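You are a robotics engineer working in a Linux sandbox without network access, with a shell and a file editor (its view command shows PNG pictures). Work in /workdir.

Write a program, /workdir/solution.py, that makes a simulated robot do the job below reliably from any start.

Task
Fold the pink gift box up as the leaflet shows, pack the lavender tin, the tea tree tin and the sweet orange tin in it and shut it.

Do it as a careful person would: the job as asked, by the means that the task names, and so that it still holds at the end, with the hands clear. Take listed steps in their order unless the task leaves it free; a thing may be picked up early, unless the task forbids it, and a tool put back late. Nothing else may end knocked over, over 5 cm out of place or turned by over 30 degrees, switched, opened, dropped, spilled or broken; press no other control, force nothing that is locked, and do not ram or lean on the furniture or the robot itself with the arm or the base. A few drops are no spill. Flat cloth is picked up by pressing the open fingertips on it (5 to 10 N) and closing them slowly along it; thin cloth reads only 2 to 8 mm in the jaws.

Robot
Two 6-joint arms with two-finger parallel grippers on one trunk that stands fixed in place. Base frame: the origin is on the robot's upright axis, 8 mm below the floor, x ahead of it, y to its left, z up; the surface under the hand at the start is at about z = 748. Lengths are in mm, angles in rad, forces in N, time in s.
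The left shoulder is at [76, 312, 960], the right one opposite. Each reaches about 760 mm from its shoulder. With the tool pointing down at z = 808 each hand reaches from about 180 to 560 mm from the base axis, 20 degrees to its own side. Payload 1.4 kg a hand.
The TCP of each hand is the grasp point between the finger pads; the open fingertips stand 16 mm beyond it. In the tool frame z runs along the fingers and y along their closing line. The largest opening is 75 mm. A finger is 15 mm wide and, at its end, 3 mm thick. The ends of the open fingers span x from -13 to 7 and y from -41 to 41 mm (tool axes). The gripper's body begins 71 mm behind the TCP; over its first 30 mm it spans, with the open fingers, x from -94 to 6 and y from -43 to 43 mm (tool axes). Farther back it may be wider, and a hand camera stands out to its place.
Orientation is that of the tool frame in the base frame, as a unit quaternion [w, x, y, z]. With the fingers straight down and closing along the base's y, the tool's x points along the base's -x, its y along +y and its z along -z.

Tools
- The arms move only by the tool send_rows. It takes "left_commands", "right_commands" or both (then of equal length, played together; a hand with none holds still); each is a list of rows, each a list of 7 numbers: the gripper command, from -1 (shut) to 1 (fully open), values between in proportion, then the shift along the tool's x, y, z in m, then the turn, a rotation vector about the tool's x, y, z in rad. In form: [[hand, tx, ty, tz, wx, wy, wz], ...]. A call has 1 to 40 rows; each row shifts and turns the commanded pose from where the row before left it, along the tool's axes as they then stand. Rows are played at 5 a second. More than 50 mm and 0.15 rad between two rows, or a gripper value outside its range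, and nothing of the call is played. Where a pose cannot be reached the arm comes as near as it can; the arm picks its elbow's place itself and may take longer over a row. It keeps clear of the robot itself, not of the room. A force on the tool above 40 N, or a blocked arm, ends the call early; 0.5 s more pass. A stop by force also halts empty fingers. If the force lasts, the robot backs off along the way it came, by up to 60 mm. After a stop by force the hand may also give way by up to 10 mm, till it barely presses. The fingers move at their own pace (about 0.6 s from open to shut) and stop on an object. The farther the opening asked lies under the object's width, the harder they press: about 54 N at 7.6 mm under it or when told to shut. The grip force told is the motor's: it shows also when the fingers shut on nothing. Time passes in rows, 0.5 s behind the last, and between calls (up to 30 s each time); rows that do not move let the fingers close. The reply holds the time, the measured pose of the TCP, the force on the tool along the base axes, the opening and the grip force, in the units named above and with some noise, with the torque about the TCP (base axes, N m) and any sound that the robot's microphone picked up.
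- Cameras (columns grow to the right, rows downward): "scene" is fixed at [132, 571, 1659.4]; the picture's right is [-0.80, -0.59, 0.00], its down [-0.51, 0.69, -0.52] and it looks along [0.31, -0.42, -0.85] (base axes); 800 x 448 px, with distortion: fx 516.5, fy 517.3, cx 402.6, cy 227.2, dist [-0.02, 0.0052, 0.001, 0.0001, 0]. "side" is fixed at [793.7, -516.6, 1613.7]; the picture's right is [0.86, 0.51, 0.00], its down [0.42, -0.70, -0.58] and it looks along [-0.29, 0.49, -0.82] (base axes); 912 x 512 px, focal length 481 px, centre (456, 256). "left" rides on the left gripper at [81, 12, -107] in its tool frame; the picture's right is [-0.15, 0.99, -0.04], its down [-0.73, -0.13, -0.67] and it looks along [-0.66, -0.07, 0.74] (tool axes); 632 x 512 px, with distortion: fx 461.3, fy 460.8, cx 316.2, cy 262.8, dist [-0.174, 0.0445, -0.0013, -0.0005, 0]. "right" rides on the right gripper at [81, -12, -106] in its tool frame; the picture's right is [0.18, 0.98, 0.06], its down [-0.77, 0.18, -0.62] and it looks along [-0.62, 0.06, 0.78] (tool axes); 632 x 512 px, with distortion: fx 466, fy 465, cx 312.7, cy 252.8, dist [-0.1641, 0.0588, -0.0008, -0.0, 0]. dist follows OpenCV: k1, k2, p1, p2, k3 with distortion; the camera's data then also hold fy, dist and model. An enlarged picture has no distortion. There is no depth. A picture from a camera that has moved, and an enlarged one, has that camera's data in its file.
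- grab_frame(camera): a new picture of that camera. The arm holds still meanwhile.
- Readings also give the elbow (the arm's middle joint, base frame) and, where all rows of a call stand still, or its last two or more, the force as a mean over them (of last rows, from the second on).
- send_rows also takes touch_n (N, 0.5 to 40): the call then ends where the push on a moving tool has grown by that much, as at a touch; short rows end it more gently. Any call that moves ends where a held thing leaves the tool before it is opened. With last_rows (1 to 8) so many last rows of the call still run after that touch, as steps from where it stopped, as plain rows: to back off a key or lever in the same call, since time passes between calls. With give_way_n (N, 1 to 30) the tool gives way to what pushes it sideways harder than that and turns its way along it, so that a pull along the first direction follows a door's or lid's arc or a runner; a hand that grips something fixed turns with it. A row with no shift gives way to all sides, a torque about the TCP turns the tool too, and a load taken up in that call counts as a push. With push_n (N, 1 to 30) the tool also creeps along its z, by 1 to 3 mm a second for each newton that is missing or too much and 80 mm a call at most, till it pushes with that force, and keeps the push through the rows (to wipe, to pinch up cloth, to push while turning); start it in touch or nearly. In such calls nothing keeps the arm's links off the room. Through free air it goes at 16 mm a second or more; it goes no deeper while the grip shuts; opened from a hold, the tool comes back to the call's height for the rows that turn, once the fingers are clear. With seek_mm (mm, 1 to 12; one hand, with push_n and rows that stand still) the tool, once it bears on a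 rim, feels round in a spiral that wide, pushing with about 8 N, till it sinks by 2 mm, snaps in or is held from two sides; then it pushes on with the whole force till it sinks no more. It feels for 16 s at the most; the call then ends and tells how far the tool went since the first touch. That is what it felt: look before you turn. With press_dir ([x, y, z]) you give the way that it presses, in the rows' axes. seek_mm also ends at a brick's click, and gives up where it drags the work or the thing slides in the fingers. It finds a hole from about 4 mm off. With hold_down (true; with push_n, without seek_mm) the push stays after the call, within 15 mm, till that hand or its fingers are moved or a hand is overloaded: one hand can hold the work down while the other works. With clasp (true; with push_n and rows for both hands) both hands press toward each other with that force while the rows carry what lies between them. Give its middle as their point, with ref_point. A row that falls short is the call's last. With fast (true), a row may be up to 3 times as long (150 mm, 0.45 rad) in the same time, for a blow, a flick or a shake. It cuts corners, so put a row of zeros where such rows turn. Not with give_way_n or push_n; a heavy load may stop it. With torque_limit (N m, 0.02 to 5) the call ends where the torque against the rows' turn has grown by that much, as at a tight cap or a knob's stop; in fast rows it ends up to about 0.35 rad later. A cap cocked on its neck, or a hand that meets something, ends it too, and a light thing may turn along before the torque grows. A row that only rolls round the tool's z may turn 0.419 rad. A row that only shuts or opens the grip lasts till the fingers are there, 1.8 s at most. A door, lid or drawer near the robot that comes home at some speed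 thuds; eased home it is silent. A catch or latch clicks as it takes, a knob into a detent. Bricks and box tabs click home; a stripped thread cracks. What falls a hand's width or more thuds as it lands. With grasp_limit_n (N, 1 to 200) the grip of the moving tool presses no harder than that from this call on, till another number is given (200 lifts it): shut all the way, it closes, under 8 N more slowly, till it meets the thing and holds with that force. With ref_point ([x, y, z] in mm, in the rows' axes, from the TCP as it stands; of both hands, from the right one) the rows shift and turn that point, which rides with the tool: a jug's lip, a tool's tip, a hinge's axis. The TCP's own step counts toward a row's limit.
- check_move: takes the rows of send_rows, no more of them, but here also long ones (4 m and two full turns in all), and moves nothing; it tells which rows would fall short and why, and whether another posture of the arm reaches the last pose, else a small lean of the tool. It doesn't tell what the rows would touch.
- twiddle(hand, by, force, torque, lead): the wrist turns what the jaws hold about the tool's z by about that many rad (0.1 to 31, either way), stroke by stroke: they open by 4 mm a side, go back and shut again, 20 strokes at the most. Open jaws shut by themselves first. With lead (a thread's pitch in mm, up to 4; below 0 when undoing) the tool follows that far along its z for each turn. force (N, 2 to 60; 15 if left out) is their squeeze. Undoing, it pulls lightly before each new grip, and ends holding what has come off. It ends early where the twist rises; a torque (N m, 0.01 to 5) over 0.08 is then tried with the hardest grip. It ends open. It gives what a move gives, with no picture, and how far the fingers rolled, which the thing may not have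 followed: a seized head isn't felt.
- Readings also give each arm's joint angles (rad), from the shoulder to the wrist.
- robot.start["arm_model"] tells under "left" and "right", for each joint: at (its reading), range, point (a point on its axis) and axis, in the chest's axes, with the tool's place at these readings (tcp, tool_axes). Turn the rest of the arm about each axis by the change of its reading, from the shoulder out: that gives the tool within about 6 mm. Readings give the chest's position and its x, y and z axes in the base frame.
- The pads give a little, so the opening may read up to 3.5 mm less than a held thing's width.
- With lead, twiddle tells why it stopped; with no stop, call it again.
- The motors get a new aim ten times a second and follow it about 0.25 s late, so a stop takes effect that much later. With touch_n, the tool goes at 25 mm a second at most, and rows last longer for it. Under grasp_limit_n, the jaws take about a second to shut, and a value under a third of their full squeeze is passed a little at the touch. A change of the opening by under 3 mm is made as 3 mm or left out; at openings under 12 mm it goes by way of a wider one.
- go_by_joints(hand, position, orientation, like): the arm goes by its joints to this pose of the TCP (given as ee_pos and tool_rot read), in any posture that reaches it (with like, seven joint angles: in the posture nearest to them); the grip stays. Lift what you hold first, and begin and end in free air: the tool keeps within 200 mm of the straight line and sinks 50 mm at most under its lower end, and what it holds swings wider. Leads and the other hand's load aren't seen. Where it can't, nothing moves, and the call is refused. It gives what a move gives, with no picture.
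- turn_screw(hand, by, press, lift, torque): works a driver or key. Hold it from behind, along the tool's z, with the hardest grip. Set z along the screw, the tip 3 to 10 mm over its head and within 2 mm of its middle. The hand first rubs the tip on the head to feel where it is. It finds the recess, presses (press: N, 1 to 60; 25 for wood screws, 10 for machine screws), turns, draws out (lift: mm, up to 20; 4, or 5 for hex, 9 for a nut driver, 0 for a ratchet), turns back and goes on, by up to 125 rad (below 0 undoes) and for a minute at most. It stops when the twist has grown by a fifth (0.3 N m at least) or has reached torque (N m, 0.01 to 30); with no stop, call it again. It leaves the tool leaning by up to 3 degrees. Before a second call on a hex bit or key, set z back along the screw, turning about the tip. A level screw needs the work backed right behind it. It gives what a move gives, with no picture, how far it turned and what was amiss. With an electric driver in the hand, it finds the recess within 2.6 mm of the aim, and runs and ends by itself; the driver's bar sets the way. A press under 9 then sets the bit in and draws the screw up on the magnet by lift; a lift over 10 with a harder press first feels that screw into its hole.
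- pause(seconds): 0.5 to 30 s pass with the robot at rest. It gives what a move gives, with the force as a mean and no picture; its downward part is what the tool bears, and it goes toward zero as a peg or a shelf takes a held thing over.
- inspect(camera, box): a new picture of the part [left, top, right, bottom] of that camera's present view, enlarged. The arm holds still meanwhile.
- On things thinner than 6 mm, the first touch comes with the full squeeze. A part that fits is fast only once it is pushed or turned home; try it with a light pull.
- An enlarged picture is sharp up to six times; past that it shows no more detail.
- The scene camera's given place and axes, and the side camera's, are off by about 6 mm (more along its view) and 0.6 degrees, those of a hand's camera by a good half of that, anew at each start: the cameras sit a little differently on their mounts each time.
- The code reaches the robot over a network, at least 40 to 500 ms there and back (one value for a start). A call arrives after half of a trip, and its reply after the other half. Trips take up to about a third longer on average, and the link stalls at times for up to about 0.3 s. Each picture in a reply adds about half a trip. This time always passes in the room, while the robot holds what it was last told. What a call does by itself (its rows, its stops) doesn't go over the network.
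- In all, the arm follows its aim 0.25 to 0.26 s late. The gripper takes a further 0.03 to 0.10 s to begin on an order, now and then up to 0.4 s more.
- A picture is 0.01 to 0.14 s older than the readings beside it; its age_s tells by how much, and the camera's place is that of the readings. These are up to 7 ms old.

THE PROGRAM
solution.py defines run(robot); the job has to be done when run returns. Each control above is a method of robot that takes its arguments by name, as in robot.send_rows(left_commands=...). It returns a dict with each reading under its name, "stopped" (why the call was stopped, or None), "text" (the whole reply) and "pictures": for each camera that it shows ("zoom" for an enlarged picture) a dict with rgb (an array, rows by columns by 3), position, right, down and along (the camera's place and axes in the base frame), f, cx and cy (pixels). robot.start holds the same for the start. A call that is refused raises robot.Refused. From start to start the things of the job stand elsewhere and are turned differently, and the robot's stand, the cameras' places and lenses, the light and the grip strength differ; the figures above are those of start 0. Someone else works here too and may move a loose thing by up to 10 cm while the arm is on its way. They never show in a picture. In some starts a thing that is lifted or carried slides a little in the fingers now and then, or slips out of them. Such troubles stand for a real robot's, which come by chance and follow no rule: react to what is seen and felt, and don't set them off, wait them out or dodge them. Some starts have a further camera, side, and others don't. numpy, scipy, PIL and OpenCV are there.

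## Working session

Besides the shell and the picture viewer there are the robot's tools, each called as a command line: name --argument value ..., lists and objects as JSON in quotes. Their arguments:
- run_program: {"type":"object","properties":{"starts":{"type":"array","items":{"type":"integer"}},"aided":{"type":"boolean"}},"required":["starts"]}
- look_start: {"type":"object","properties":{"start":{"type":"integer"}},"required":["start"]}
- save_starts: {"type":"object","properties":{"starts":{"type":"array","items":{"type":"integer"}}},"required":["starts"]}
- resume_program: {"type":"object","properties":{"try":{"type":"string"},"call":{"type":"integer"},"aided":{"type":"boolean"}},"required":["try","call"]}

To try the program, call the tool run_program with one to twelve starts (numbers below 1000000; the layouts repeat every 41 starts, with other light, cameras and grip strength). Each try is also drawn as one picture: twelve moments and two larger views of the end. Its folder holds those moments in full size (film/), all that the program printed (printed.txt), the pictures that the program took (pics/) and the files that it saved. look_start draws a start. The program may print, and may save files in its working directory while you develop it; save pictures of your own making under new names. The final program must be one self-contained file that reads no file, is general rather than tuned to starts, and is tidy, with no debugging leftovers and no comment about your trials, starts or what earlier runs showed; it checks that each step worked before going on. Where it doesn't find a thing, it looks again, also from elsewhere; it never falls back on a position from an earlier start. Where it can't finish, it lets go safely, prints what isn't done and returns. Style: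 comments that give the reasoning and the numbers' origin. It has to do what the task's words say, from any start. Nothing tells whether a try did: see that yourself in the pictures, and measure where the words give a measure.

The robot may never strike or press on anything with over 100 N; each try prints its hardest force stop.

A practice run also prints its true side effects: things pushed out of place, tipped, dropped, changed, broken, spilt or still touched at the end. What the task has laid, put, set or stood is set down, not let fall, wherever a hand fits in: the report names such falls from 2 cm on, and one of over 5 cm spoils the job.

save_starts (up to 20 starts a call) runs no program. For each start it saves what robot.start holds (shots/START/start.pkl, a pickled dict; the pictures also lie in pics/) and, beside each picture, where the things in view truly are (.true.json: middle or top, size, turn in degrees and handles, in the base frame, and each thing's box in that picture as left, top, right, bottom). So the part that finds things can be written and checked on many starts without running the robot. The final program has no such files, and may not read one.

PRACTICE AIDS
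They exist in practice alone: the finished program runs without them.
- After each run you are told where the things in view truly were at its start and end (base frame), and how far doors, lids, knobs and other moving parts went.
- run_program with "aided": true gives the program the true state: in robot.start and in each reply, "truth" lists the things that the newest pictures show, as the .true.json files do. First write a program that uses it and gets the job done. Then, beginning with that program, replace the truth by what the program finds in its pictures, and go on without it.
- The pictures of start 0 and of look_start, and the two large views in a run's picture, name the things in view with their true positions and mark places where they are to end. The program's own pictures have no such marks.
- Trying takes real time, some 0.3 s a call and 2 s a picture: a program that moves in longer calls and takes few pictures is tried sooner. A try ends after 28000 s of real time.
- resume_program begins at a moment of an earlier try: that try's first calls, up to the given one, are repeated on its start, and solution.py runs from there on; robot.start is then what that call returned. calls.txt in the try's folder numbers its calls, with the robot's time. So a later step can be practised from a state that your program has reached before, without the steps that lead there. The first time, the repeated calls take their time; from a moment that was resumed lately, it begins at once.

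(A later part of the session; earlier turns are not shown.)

View /workdir/pics/w.png

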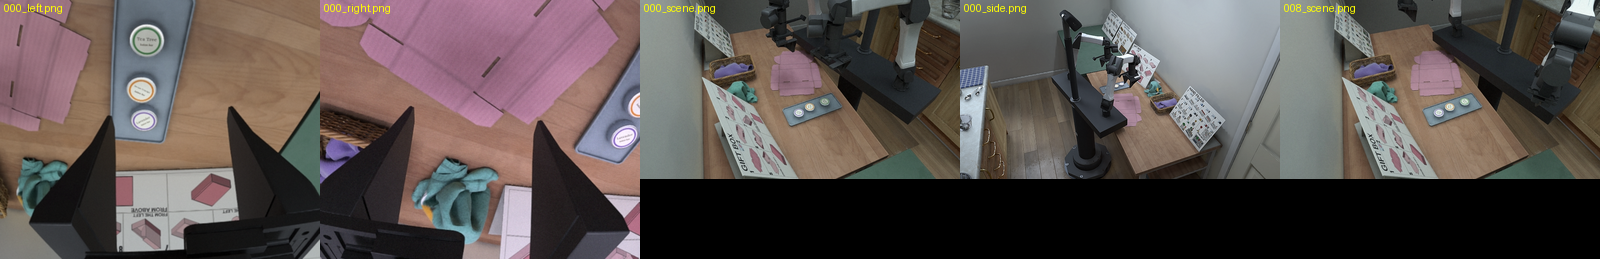

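```bash
cd /workdir && wc -l src/*.py dev/*.py && ls
```

```text
   125 src/10_kin.py
   104 src/20_box.py
   213 src/30_world.py
   127 src/35_edges.py
   186 src/40_arm.py
   221 src/50_plan.py
   105 src/55_look.py
   121 src/60_fold.py
   103 src/65_push.py
    67 src/70_front.py
    39 src/75_carry.py
   178 src/80_lid.py
    47 dev/cal0.py
    28 dev/cal1.py
    59 dev/cal2.py
    13 dev/coll.py
    24 dev/coll2.py
   114 dev/devtools.py
    24 dev/e1.py
     5 dev/e10.py
    29 dev/e11.py
    28 dev/e12.py
    29 dev/e13.py
    14 dev/e14.py
    14 dev/e15.py
     8 dev/e16.py
    20 dev/e17.py
    17 dev/e18.py
     6 dev/e19.py
    31 dev/e2.py
    11 dev/e20.py
    21 dev/e21.py
     7 dev/e22.py
    15 dev/e23.py
    16 dev/e24.py
    11 dev/e25.py
     9 dev/e26.py
     6 dev/e27.py
    45 dev/e3.py
    38 dev/e4.py
    30 dev/e5.py
    34 dev/e6.py
    36 dev/e7.py
    34 dev/e8.py
    35 dev/e9.py
     4 dev/ed.py
    12 dev/fing0.py
    32 dev/fing1.py
     9 dev/fing2.py
    64 dev/fit0.py
    52 dev/lib0.py
    20 dev/mosaic.py
    28 dev/off.py
   190 dev/old_fold.py
   135 dev/old_fold2.py
    74 dev/old_front57.py
    17 dev/p1.py
     6 dev/p2.py
    18 dev/p3.py
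    10 dev/show.py
    27 dev/tips.py
    11 dev/tops.py
    27 dev/util.py
  3183 total
__pycache__
dev
pics
runs
shots
solution.py
src
start0
```

```bash
cd /workdir && cat src/00* src/10_kin.py src/20_box.py src/30_world.py 2>/dev/null
```

```text
import itertools
import re

import cv2
import numpy as np

rad = np.radians
X, Y, Z = np.eye(3)


class Failed(Exception):
    """A step did not work out."""


def unit(v):
    v = np.asarray(v, float)
    return v / np.maximum(np.linalg.norm(v, axis=-1, keepdims=True), 1e-9)


def rot(vector):
    """Rotation matrix of a rotation vector."""
    return cv2.Rodrigues(np.asarray(vector, float))[0]


def rotvec(matrix):
    return cv2.Rodrigues(np.ascontiguousarray(matrix, float))[0].ravel()


def about(axis, angle):
    """Rotations about coordinate axis 0, 1 or 2, for an array of angles."""
    angle = np.asarray(angle, float)
    i, j = (axis + 1) % 3, (axis + 2) % 3
    out = np.zeros(angle.shape + (3, 3))
    out[..., axis, axis] = 1
    out[..., i, i] = out[..., j, j] = np.cos(angle)
    out[..., j, i] = np.sin(angle)
    out[..., i, j] = -out[..., j, i]
    return out


def frame(z, x):
    """Tool axes with the fingers along z and the camera's side as near to x as can be."""
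    z = unit(z)
    x = unit(x - z * (z @ x))
    return np.c_[x, np.cross(z, x), z]


def wrap(angle):
    return (angle + np.pi) % (2 * np.pi) - np.pi


# ---------------------------------------------------------------------------
# Kinematics
# ---------------------------------------------------------------------------

MOVING_JOINTS = [0, 1, 3, 4, 5, 6]      # the third of the seven readings is a fixed joint
TIP = np.array([0.0, 0.0, 16.0])        # middle of the shut fingers' flat end, tool frame


class Chain:
    """Closed-form kinematics of one arm, with lengths from robot.start["arm_model"].

    Joint vectors are (azimuth, shoulder, elbow, wrist pitch, wrist swing, roll), with
    the left arm's mirrored signs undone. Everything works on arrays of them.
    """

    def __init__(self, start, hand):
        model = start["arm_model"][hand]
        at, limits, point, axis = (np.array(model[key], float)[MOVING_JOINTS]
                                   for key in ("at", "range", "point", "axis"))
        mirror = np.sign(axis[0, 2])
        self.sign = np.array([mirror, 1, 1, 1, mirror, mirror])
        self.zero = np.array([0, 0, 0, 0, np.pi / 2, 0])
        self.low, self.high = np.sort((limits.T - self.zero) * self.sign, axis=0)
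        self.base = np.r_[point[0, :2], point[1, 2]] + start["chest position"]
        self.shoulder = np.linalg.norm((point[1] - point[0])[:2])
        self.upper, self.fore = np.linalg.norm(np.diff(point[1:4], axis=0), axis=1)
        fore = point[3] - point[2]
        self.crank = np.arctan2(fore @ np.cross(axis[1], Z), fore[2]) - at[1] - at[2]
        self.low[2] = 0.2 - self.crank      # keep clear of the stretched elbow
        wrist = point[4] + axis[4] * ((point[3] - point[4]) @ axis[4])
        self.wrist = np.linalg.norm(wrist - point[3])
        self.tool = np.array(model["tool_axes"]) @ (model["tcp"] - wrist)

    def from_reading(self, angles):
        return (np.array(angles)[MOVING_JOINTS] - self.zero) * self.sign

    def links(self, q):
        """Shoulder, elbow, wrist pitch joint and wrist centre."""
        azimuth = q[..., :1]
        slope = np.cumsum(q[..., 1:4], axis=-1) + [0, self.crank, 0]
        slope = np.concatenate([np.full_like(azimuth, np.pi / 2), slope], axis=-1)
        length = np.array([self.shoulder, self.upper, self.fore, self.wrist])
        out = np.cumsum(length * np.sin(slope), axis=-1)
        up = np.cumsum(length * np.cos(slope), axis=-1)
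        return self.base + np.stack([out * np.cos(azimuth), out * np.sin(azimuth), up], axis=-1)

    def forward(self, q):
        R = (about(2, q[..., 0]) @ about(1, q[..., 1:4].sum(-1))
             @ about(0, q[..., 4]) @ about(2, q[..., 5]))
        return self.links(q)[..., 3, :] + R @ self.tool, R

    def inverse(self, p, R):
        """Joints for TCP poses, and the room (rad) to the nearest limit; below 0: unreachable."""
        w = p - R @ self.tool - self.base
        azimuth = np.arctan2(w[..., 1], w[..., 0])
        M = about(2, -azimuth) @ R
        pitch = np.arctan2(M[..., 0, 2], M[..., 2, 2]) % (2 * np.pi)
        swing = -np.arcsin(np.clip(M[..., 1, 2], -1, 1))
        roll = np.arctan2(M[..., 1, 0], M[..., 1, 1])
        out = np.hypot(w[..., 0], w[..., 1]) - self.shoulder - self.wrist * np.sin(pitch)
        up = w[..., 2] - self.wrist * np.cos(pitch)
        cos = (out ** 2 + up ** 2 - self.upper ** 2 - self.fore ** 2) / (2 * self.upper * self.fore)
        bend = np.arccos(np.clip(cos, -1, 1))
        shoulder = np.arctan2(out, up) - np.arctan2(self.fore * np.sin(bend),
                                                    self.upper + self.fore * np.cos(bend))
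        elbow = bend - self.crank
        q = np.stack([azimuth, shoulder, elbow, pitch - shoulder - elbow, swing, roll], axis=-1)
        return q, np.minimum(q - self.low, self.high - q).min(-1)

    def tip_jacobian(self, q, aside=0.0):
        """How a fingertip, that far along the tool's y, moves (mm) per rad of each joint: 6 x 3."""
        p, R = self.forward(q[..., None, :] + 1e-5 * np.r_[np.zeros((1, 6)), np.eye(6)])
        tips = p + R @ (TIP + aside * Y)
        return (tips[..., 1:, :] - tips[..., :1, :]) / 1e-5


# ---------------------------------------------------------------------------
# The box. Its frame lies in the middle of the floor panel, half way through the card:
# x along the long side, y towards the lid, z up. Sizes are measured from enlarged pictures
# of the flat blank. Panels that come in pairs end in "+" or "-", the sign of their x.
# ---------------------------------------------------------------------------

SKIN = 1.4              # half the card's thickness
CREASE_MOMENT = 1.5     # N mm that each mm of a crease resists with, from pushing on the card
SIDE_X, WALL_Y, EAR_Y = 96.5, 61.6, 58.2
TOP_Y, INNER_Y, LID_Y, FLAP_Y, WING_X = 109.6, 116.4, 109.5, 222.2, 92.2


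def mirrored(half):
    return half + [(-x, y) for x, y in half[::-1]]


class Panel:
    """A flat piece of the blank that turns about a crease in its parent."""

    def __init__(self, parent, crease, outward, outline):
        self.parent = parent
        self.outward = np.r_[outward, 0.0]              # from the crease to the free edge
        self.pivot = self.outward * crease
        self.axis = np.cross(self.outward, Z)           # a positive angle folds it up
        outline = np.array(outline, float)
        if cv2.contourArea(outline.astype(np.float32), True) < 0:
            outline = outline[::-1]
        self.outline = outline                          # counter-clockwise
        rim = [a + share * (b - a) for a, b in zip(outline, np.roll(outline, -1, axis=0))
               for share in np.arange(0, 1, 7 / np.linalg.norm(b - a))]
        low, high = outline.min(0), outline.max(0)
        face = [(x, y) for x in np.arange(low[0], high[0], 16) for y in np.arange(low[1], high[1], 16)
                if cv2.pointPolygonTest(outline.astype(np.float32), (x, y), True) > 5]
        self.points = np.c_[rim + face, np.zeros(len(rim + face))]      # for keeping hands clear
        self.moment = CREASE_MOMENT * np.ptp(outline @ self.axis[:2])


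def blank_panels():
    panels = {
        "floor": Panel(None, 0, (1, 0), mirrored([(SIDE_X, -WALL_Y), (SIDE_X, WALL_Y)])),
        "front": Panel("floor", WALL_Y, (0, -1), mirrored([(98, -WALL_Y), (98, -TOP_Y)])),
        "top": Panel("front", TOP_Y, (0, -1), mirrored([(94, -TOP_Y), (94, -INNER_Y)])),
        "inner": Panel("top", INNER_Y, (0, -1), mirrored(
            [(93.7, -INNER_Y), (91.2, -163), (72, -163), (69, -166), (39, -166), (36, -163)])),
        "back": Panel("floor", WALL_Y, (0, 1), mirrored([(96.9, WALL_Y), (96.9, LID_Y)])),
        "lid": Panel("back", LID_Y, (0, 1), mirrored([(WING_X, LID_Y), (WING_X, FLAP_Y)])),
        "flap": Panel("lid", FLAP_Y, (0, 1), mirrored([(87.6, FLAP_Y), (76, 262.7)])),
    }
    pairs = {
        "side": ("floor", SIDE_X, (1, 0),
                 [(SIDE_X, -EAR_Y), (145, -EAR_Y), (145, EAR_Y), (SIDE_X, EAR_Y)]),
        "front ear": ("side", EAR_Y, (0, -1), [(100.2, -EAR_Y), (143.2, -EAR_Y), (143.2, -98.3),
                                               (133.2, -118.6), (100.2, -118.6)]),
        "back ear": ("side", EAR_Y, (0, 1), [(100.2, EAR_Y), (143.2, EAR_Y), (143.2, 93.4),
                                             (132.5, 114), (100.2, 114)]),
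        "wing": ("lid", WING_X, (1, 0), [(WING_X, 216.8), (132.4, 201), (132.4, 160), (125.1, 145),
                                         (117.4, 132.7), (109.1, 123), (99.1, 117), (WING_X, 116)]),
    }
    for name, (parent, crease, outward, outline) in pairs.items():
        for mark, sign in (("+", 1), ("-", -1)):
            panels[name + mark] = Panel(parent + mark if parent in pairs else parent, crease,
                                        np.multiply(outward, (sign, 1)),
                                        np.multiply(outline, (sign, 1)))
    return panels


PANELS = blank_panels()
NAMES = list(PANELS)
CREASES = NAMES[1:]


def panel_poses(angles):
    """Rotation and shift that take each panel from the flat blank to the folded box."""
    poses = {"floor": (np.eye(3), np.zeros(3))}
    for name in CREASES:
        panel = PANELS[name]
        R, t = poses[panel.parent]
        turn = rot(panel.axis * angles.get(name, 0.0))
        poses[name] = R @ turn, t + R @ (panel.pivot - turn @ panel.pivot)
    return poses


def cut_edges(step=4.0):
    """Points along the blank's cut edges: place, outward normal and panel number."""
    points, normals, owners = [], [], []
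    outlines = [panel.outline.astype(np.float32) for panel in PANELS.values()]
    for number, outline in enumerate(outlines):
        for a, b in zip(outline, np.roll(outline, -1, axis=0)):
            length = np.linalg.norm(b - a)
            along = (b - a) / length
            normal = np.array([along[1], -along[0]])
            beyond = tuple(map(float, (a + b) / 2 + normal))
            if length < 8 or any(cv2.pointPolygonTest(o, beyond, False) >= 0 for o in outlines):
                continue
            for s in np.linspace(2.5, length - 2.5, max(2, int(length / step))):
                points.append(np.r_[a + along * s, 0])
                normals.append(np.r_[normal, 0])
                owners.append(number)
    return np.array(points), np.array(normals), np.array(owners)


EDGE_POINTS, EDGE_NORMALS, EDGE_OWNERS = cut_edges()


# ---------------------------------------------------------------------------
# What is believed about the world: one Kalman filter over the arms' and cameras' errors,
# the box's place and its creases.
# ---------------------------------------------------------------------------

HANDS = ("left", "right")
TABLE_HEIGHT = 745.0    # a first guess only: the robot stands up to 1 cm higher or lower


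class Belief:
    def __init__(self, start):
        self.at, mean, spread = {}, [], []

        def add(key, sigma, value=0.0):
            self.at[key] = np.arange(len(mean), len(mean) + len(sigma))
            mean.extend(np.broadcast_to(value, len(sigma)))
            spread.extend(sigma)

        # The spreads follow the robot's data sheet: the hand is off by 2 to 6 degrees, which
        # the small wrist motors account for, and cameras by 6 mm and 0.6 degrees or half of it.
        for hand in HANDS:
            add((hand, "joints"), rad([0.5, 0.4, 0.4, 2.8, 1.4, 2.5]))
            add((hand, "sag"), [0.004, 0.004], [0.007, 0.004])
            add((hand, "stand"), [11, 3, 2.5, 0.006, 0.007, 0.004], [0, 0, 0, 0, -0.008, 0])
            add((hand, "camera"), [3.5, 3.5, 4.5, 0.006, 0.006, 0.006])
        for camera in ("scene", "side"):
            add((camera, "camera"), [8, 8, 8, 0.011, 0.011, 0.011])
        add("shake", [0.0] * 6)             # what the model leaves open in one picture
        add("box", [0, 0, 12, 0], [400, 0, TABLE_HEIGHT, 0])    # x, y, z, yaw
        add("creases", [0.0] * len(CREASES))
        self.x = np.array(mean, float)
        self.P = np.diag(np.square(spread))
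        self.chains = {hand: Chain(start, hand) for hand in HANDS}

    def reset(self, index, value, sigma):
        self.x[index] = value
        self.P[index, :] = self.P[:, index] = 0
        self.P[index, index] = np.square(sigma)

    def loosen(self, index, sigma):
        self.P[index, index] += np.square(sigma)

    def crease(self, name):
        return self.at["creases"][CREASES.index(name)]

    def angles(self, x=None):
        return dict(zip(CREASES, (self.x if x is None else x)[self.at["creases"]]))

    def box_pose(self, x=None):
        box = (self.x if x is None else x)[self.at["box"]]
        return box[:3], about(2, box[3])

    def table(self):
        return self.x[self.at["box"][2]] - SKIN

    def panel_pose(self, name, angles=None):
        """From the flat blank to the base frame, with some creases at other angles if given."""
        origin, turn = self.box_pose()
        R, t = panel_poses({**self.angles(), **(angles or {})})[name]
        return turn @ R, turn @ t + origin

    def on_panel(self, name, points, angles=None):
        R, t = self.panel_pose(name, angles)
        return np.asarray(points, float) @ R.T + t

    def card(self, names=NAMES, angles=None):
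        return np.concatenate([self.on_panel(name, PANELS[name].points, angles) for name in names])

    def joint_error(self, hand, q, x):
        """True less read joint angles: fixed offsets, and the wrist's sag under the hand."""
        pitch = q[..., 1:4].sum(-1)
        error = np.zeros_like(q) + x[self.at[hand, "joints"]]
        error[..., 3:5] += x[self.at[hand, "sag"]] * np.stack(
            [np.sin(pitch) * np.cos(q[..., 4]), np.cos(pitch) * np.sin(q[..., 4])], axis=-1)
        return error

    def stand(self, hand, x):
        """Rotation and shift of the whole arm, turning about the middle of the work area."""
        stand, middle = x[self.at[hand, "stand"]], np.array([400.0, -100.0, 850.0])
        turn = rot(stand[3:])
        return turn, stand[:3] + middle - turn @ middle

    def tool_pose(self, hand, q, x=None):
        """Where the TCP truly is at these joint readings."""
        x = self.x if x is None else x
        p, R = self.chains[hand].forward(q + self.joint_error(hand, q, x))
        turn, shift = self.stand(hand, x)
        return p @ turn.T + shift, turn @ R

    def joints_for(self, hand, tip, R):
        """Joint readings that truly put the fingertip there, and their room to the limits."""
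        turn, shift = self.stand(hand, self.x)
        chain = self.chains[hand]
        q, _ = chain.inverse((tip - R @ TIP - shift) @ turn, turn.T @ R)
        q = q - self.joint_error(hand, q, self.x)
        return q, np.minimum(q - chain.low, chain.high - q).min(-1)

    def jacobian(self, function, x, index):
        base = function(x)
        columns = []
        for i in index:
            moved = x.copy()
            moved[i] += 1e-5
            columns.append((function(moved) - base) / 1e-5)
        return np.array(columns).T

    def update(self, index, J, residual, sigma):
        """Kalman update with measurements J @ (change of x[index]) = residual."""
        weighted = J / np.square(np.broadcast_to(sigma, len(J)))[:, None]
        information = J.T @ weighted
        gain = self.P[:, index] @ np.linalg.inv(
            np.eye(len(index)) + information @ self.P[np.ix_(index, index)])
        self.x = self.x + gain @ (weighted.T @ residual)
        self.P = self.P - gain @ information @ self.P[index, :]
        self.P = (self.P + self.P.T) / 2

    def nudged(self, distance):
        """The box may have been shifted by about this much, and turned to match."""
        self.loosen(self.at["box"], [distance, distance, 0, distance / 130])

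    def touched(self, hand, q, height):
        """At these joint readings the fingertip was felt to be that high over the table."""
        def above(x):
            p, R = self.tool_pose(hand, q, x)
            return (p + R @ TIP)[2:] - x[self.at["box"][2]] + SKIN

        index = np.r_[self.arm_index(hand), self.at["box"]]
        self.update(index, self.jacobian(above, self.x, index), height - above(self.x), 1.2)

    def arm_index(self, hand):
        return np.concatenate([self.at[hand, part] for part in ("joints", "sag", "stand")])


class View:
    """A picture with its camera, placed by the belief rather than by the readings."""

    def __init__(self, belief, camera, picture, arm=None):
        self.belief, self.camera, self.rgb = belief, camera, picture["rgb"]
        self.smooth = cv2.GaussianBlur(self.rgb.astype(np.float32), (0, 0), 0.8)
        self.focal = np.array([picture["f"], picture.get("fy", picture["f"])])
        self.centre = np.array([picture["cx"], picture["cy"]]) - 0.5    # as array indices
        self.dist = np.array(picture.get("dist", [0] * 5), float)
        self.position = np.array(picture["position"], float)
        self.axes = np.array([picture[key] for key in ("right", "down", "along")], float).T
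        self.index = np.r_[belief.at[camera, "camera"], belief.at["shake"]]
        self.q = None
        if arm is not None:                 # a hand camera is kept in the tool's frame
            self.q = arm.q + arm.slack()
            self.position, self.axes = arm.mount
            self.index = np.r_[self.index, belief.arm_index(camera)]

    def mount(self, x):
        error = x[self.belief.at[self.camera, "camera"]]
        return self.position + error[:3], rot(error[3:]) @ self.axes

    def pose(self, x=None):
        x = self.belief.x if x is None else x
        position, axes = self.mount(x)
        if self.q is not None:
            p, R = self.belief.tool_pose(self.camera, self.q, x)
            position, axes = p + R @ position, R @ axes
        shake = x[self.belief.at["shake"]]
        return position + shake[:3], rot(shake[3:]) @ axes

    def pixels(self, points, pose=None):
        """Pixels of points; those behind or far beside the lens get absurd ones."""
        position, axes = pose or self.pose()
        local = (points - position) @ axes
        u, v = np.moveaxis(np.clip(local[..., :2] / np.maximum(local[..., 2:], 1), -9, 9), -1, 0)
        k1, k2, p1, p2, k3 = self.dist
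        r2 = np.minimum(u * u + v * v, 1.8)
        gain = 1 + r2 * (k1 + r2 * (k2 + r2 * k3))
        return self.centre + self.focal * np.stack(
            [u * gain + 2 * p1 * u * v + p2 * (r2 + 2 * u * u),
             v * gain + p1 * (r2 + 2 * v * v) + 2 * p2 * u * v], axis=-1)

    def inside(self, pixels, border=3):
        size = np.array(self.rgb.shape[1::-1])
        return ((pixels > border) & (pixels < size - 1 - border)).all(-1)

    def unhidden(self):
        """1 where the picture shows the room, 0 on and next to the robot's own black parts."""
        dark = cv2.erode((self.smooth.max(2) < 62).astype(np.uint8), np.ones((9, 9)))
        return 1 - cv2.dilate(dark, np.ones((17, 17))).astype(np.float32)

    def from_above(self, image, cell, height=0.0):
        """An image of this view laid onto a level plane over the table, and where it is valid."""
        places = table_grid(cell, self.belief.table() + height)
        pixels, position = self.pixels(places), self.pose()[0]
        steep = unit(position - places)[..., 2] > 0.45
        return sample(image, pixels), self.inside(pixels) & steep & (sample(self.unhidden(), pixels) > 0.5)


CORNER, EXTENT = np.array([100, -800]), np.array([800, 1450])      # the part of the room in reach


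def table_grid(cell, z):
    x, y = np.meshgrid(*[np.arange(low, low + size, cell) for low, size in zip(CORNER, EXTENT)], indexing="ij")
    return np.stack([x, y, np.full(x.shape, z)], axis=-1)


def sample(image, pixels):
    pixels = pixels.astype(np.float32)
    return cv2.remap(image, pixels[..., 0], pixels[..., 1], cv2.INTER_LINEAR,
                     borderMode=cv2.BORDER_REPLICATE)


def pinkness(rgb):
    """Blue and red against green: about 0.3 higher on the card than on wood or grey."""
    log = np.log(rgb + 12.0)
    return log[..., 2] + 0.6 * log[..., 0] - 1.6 * log[..., 1]
```

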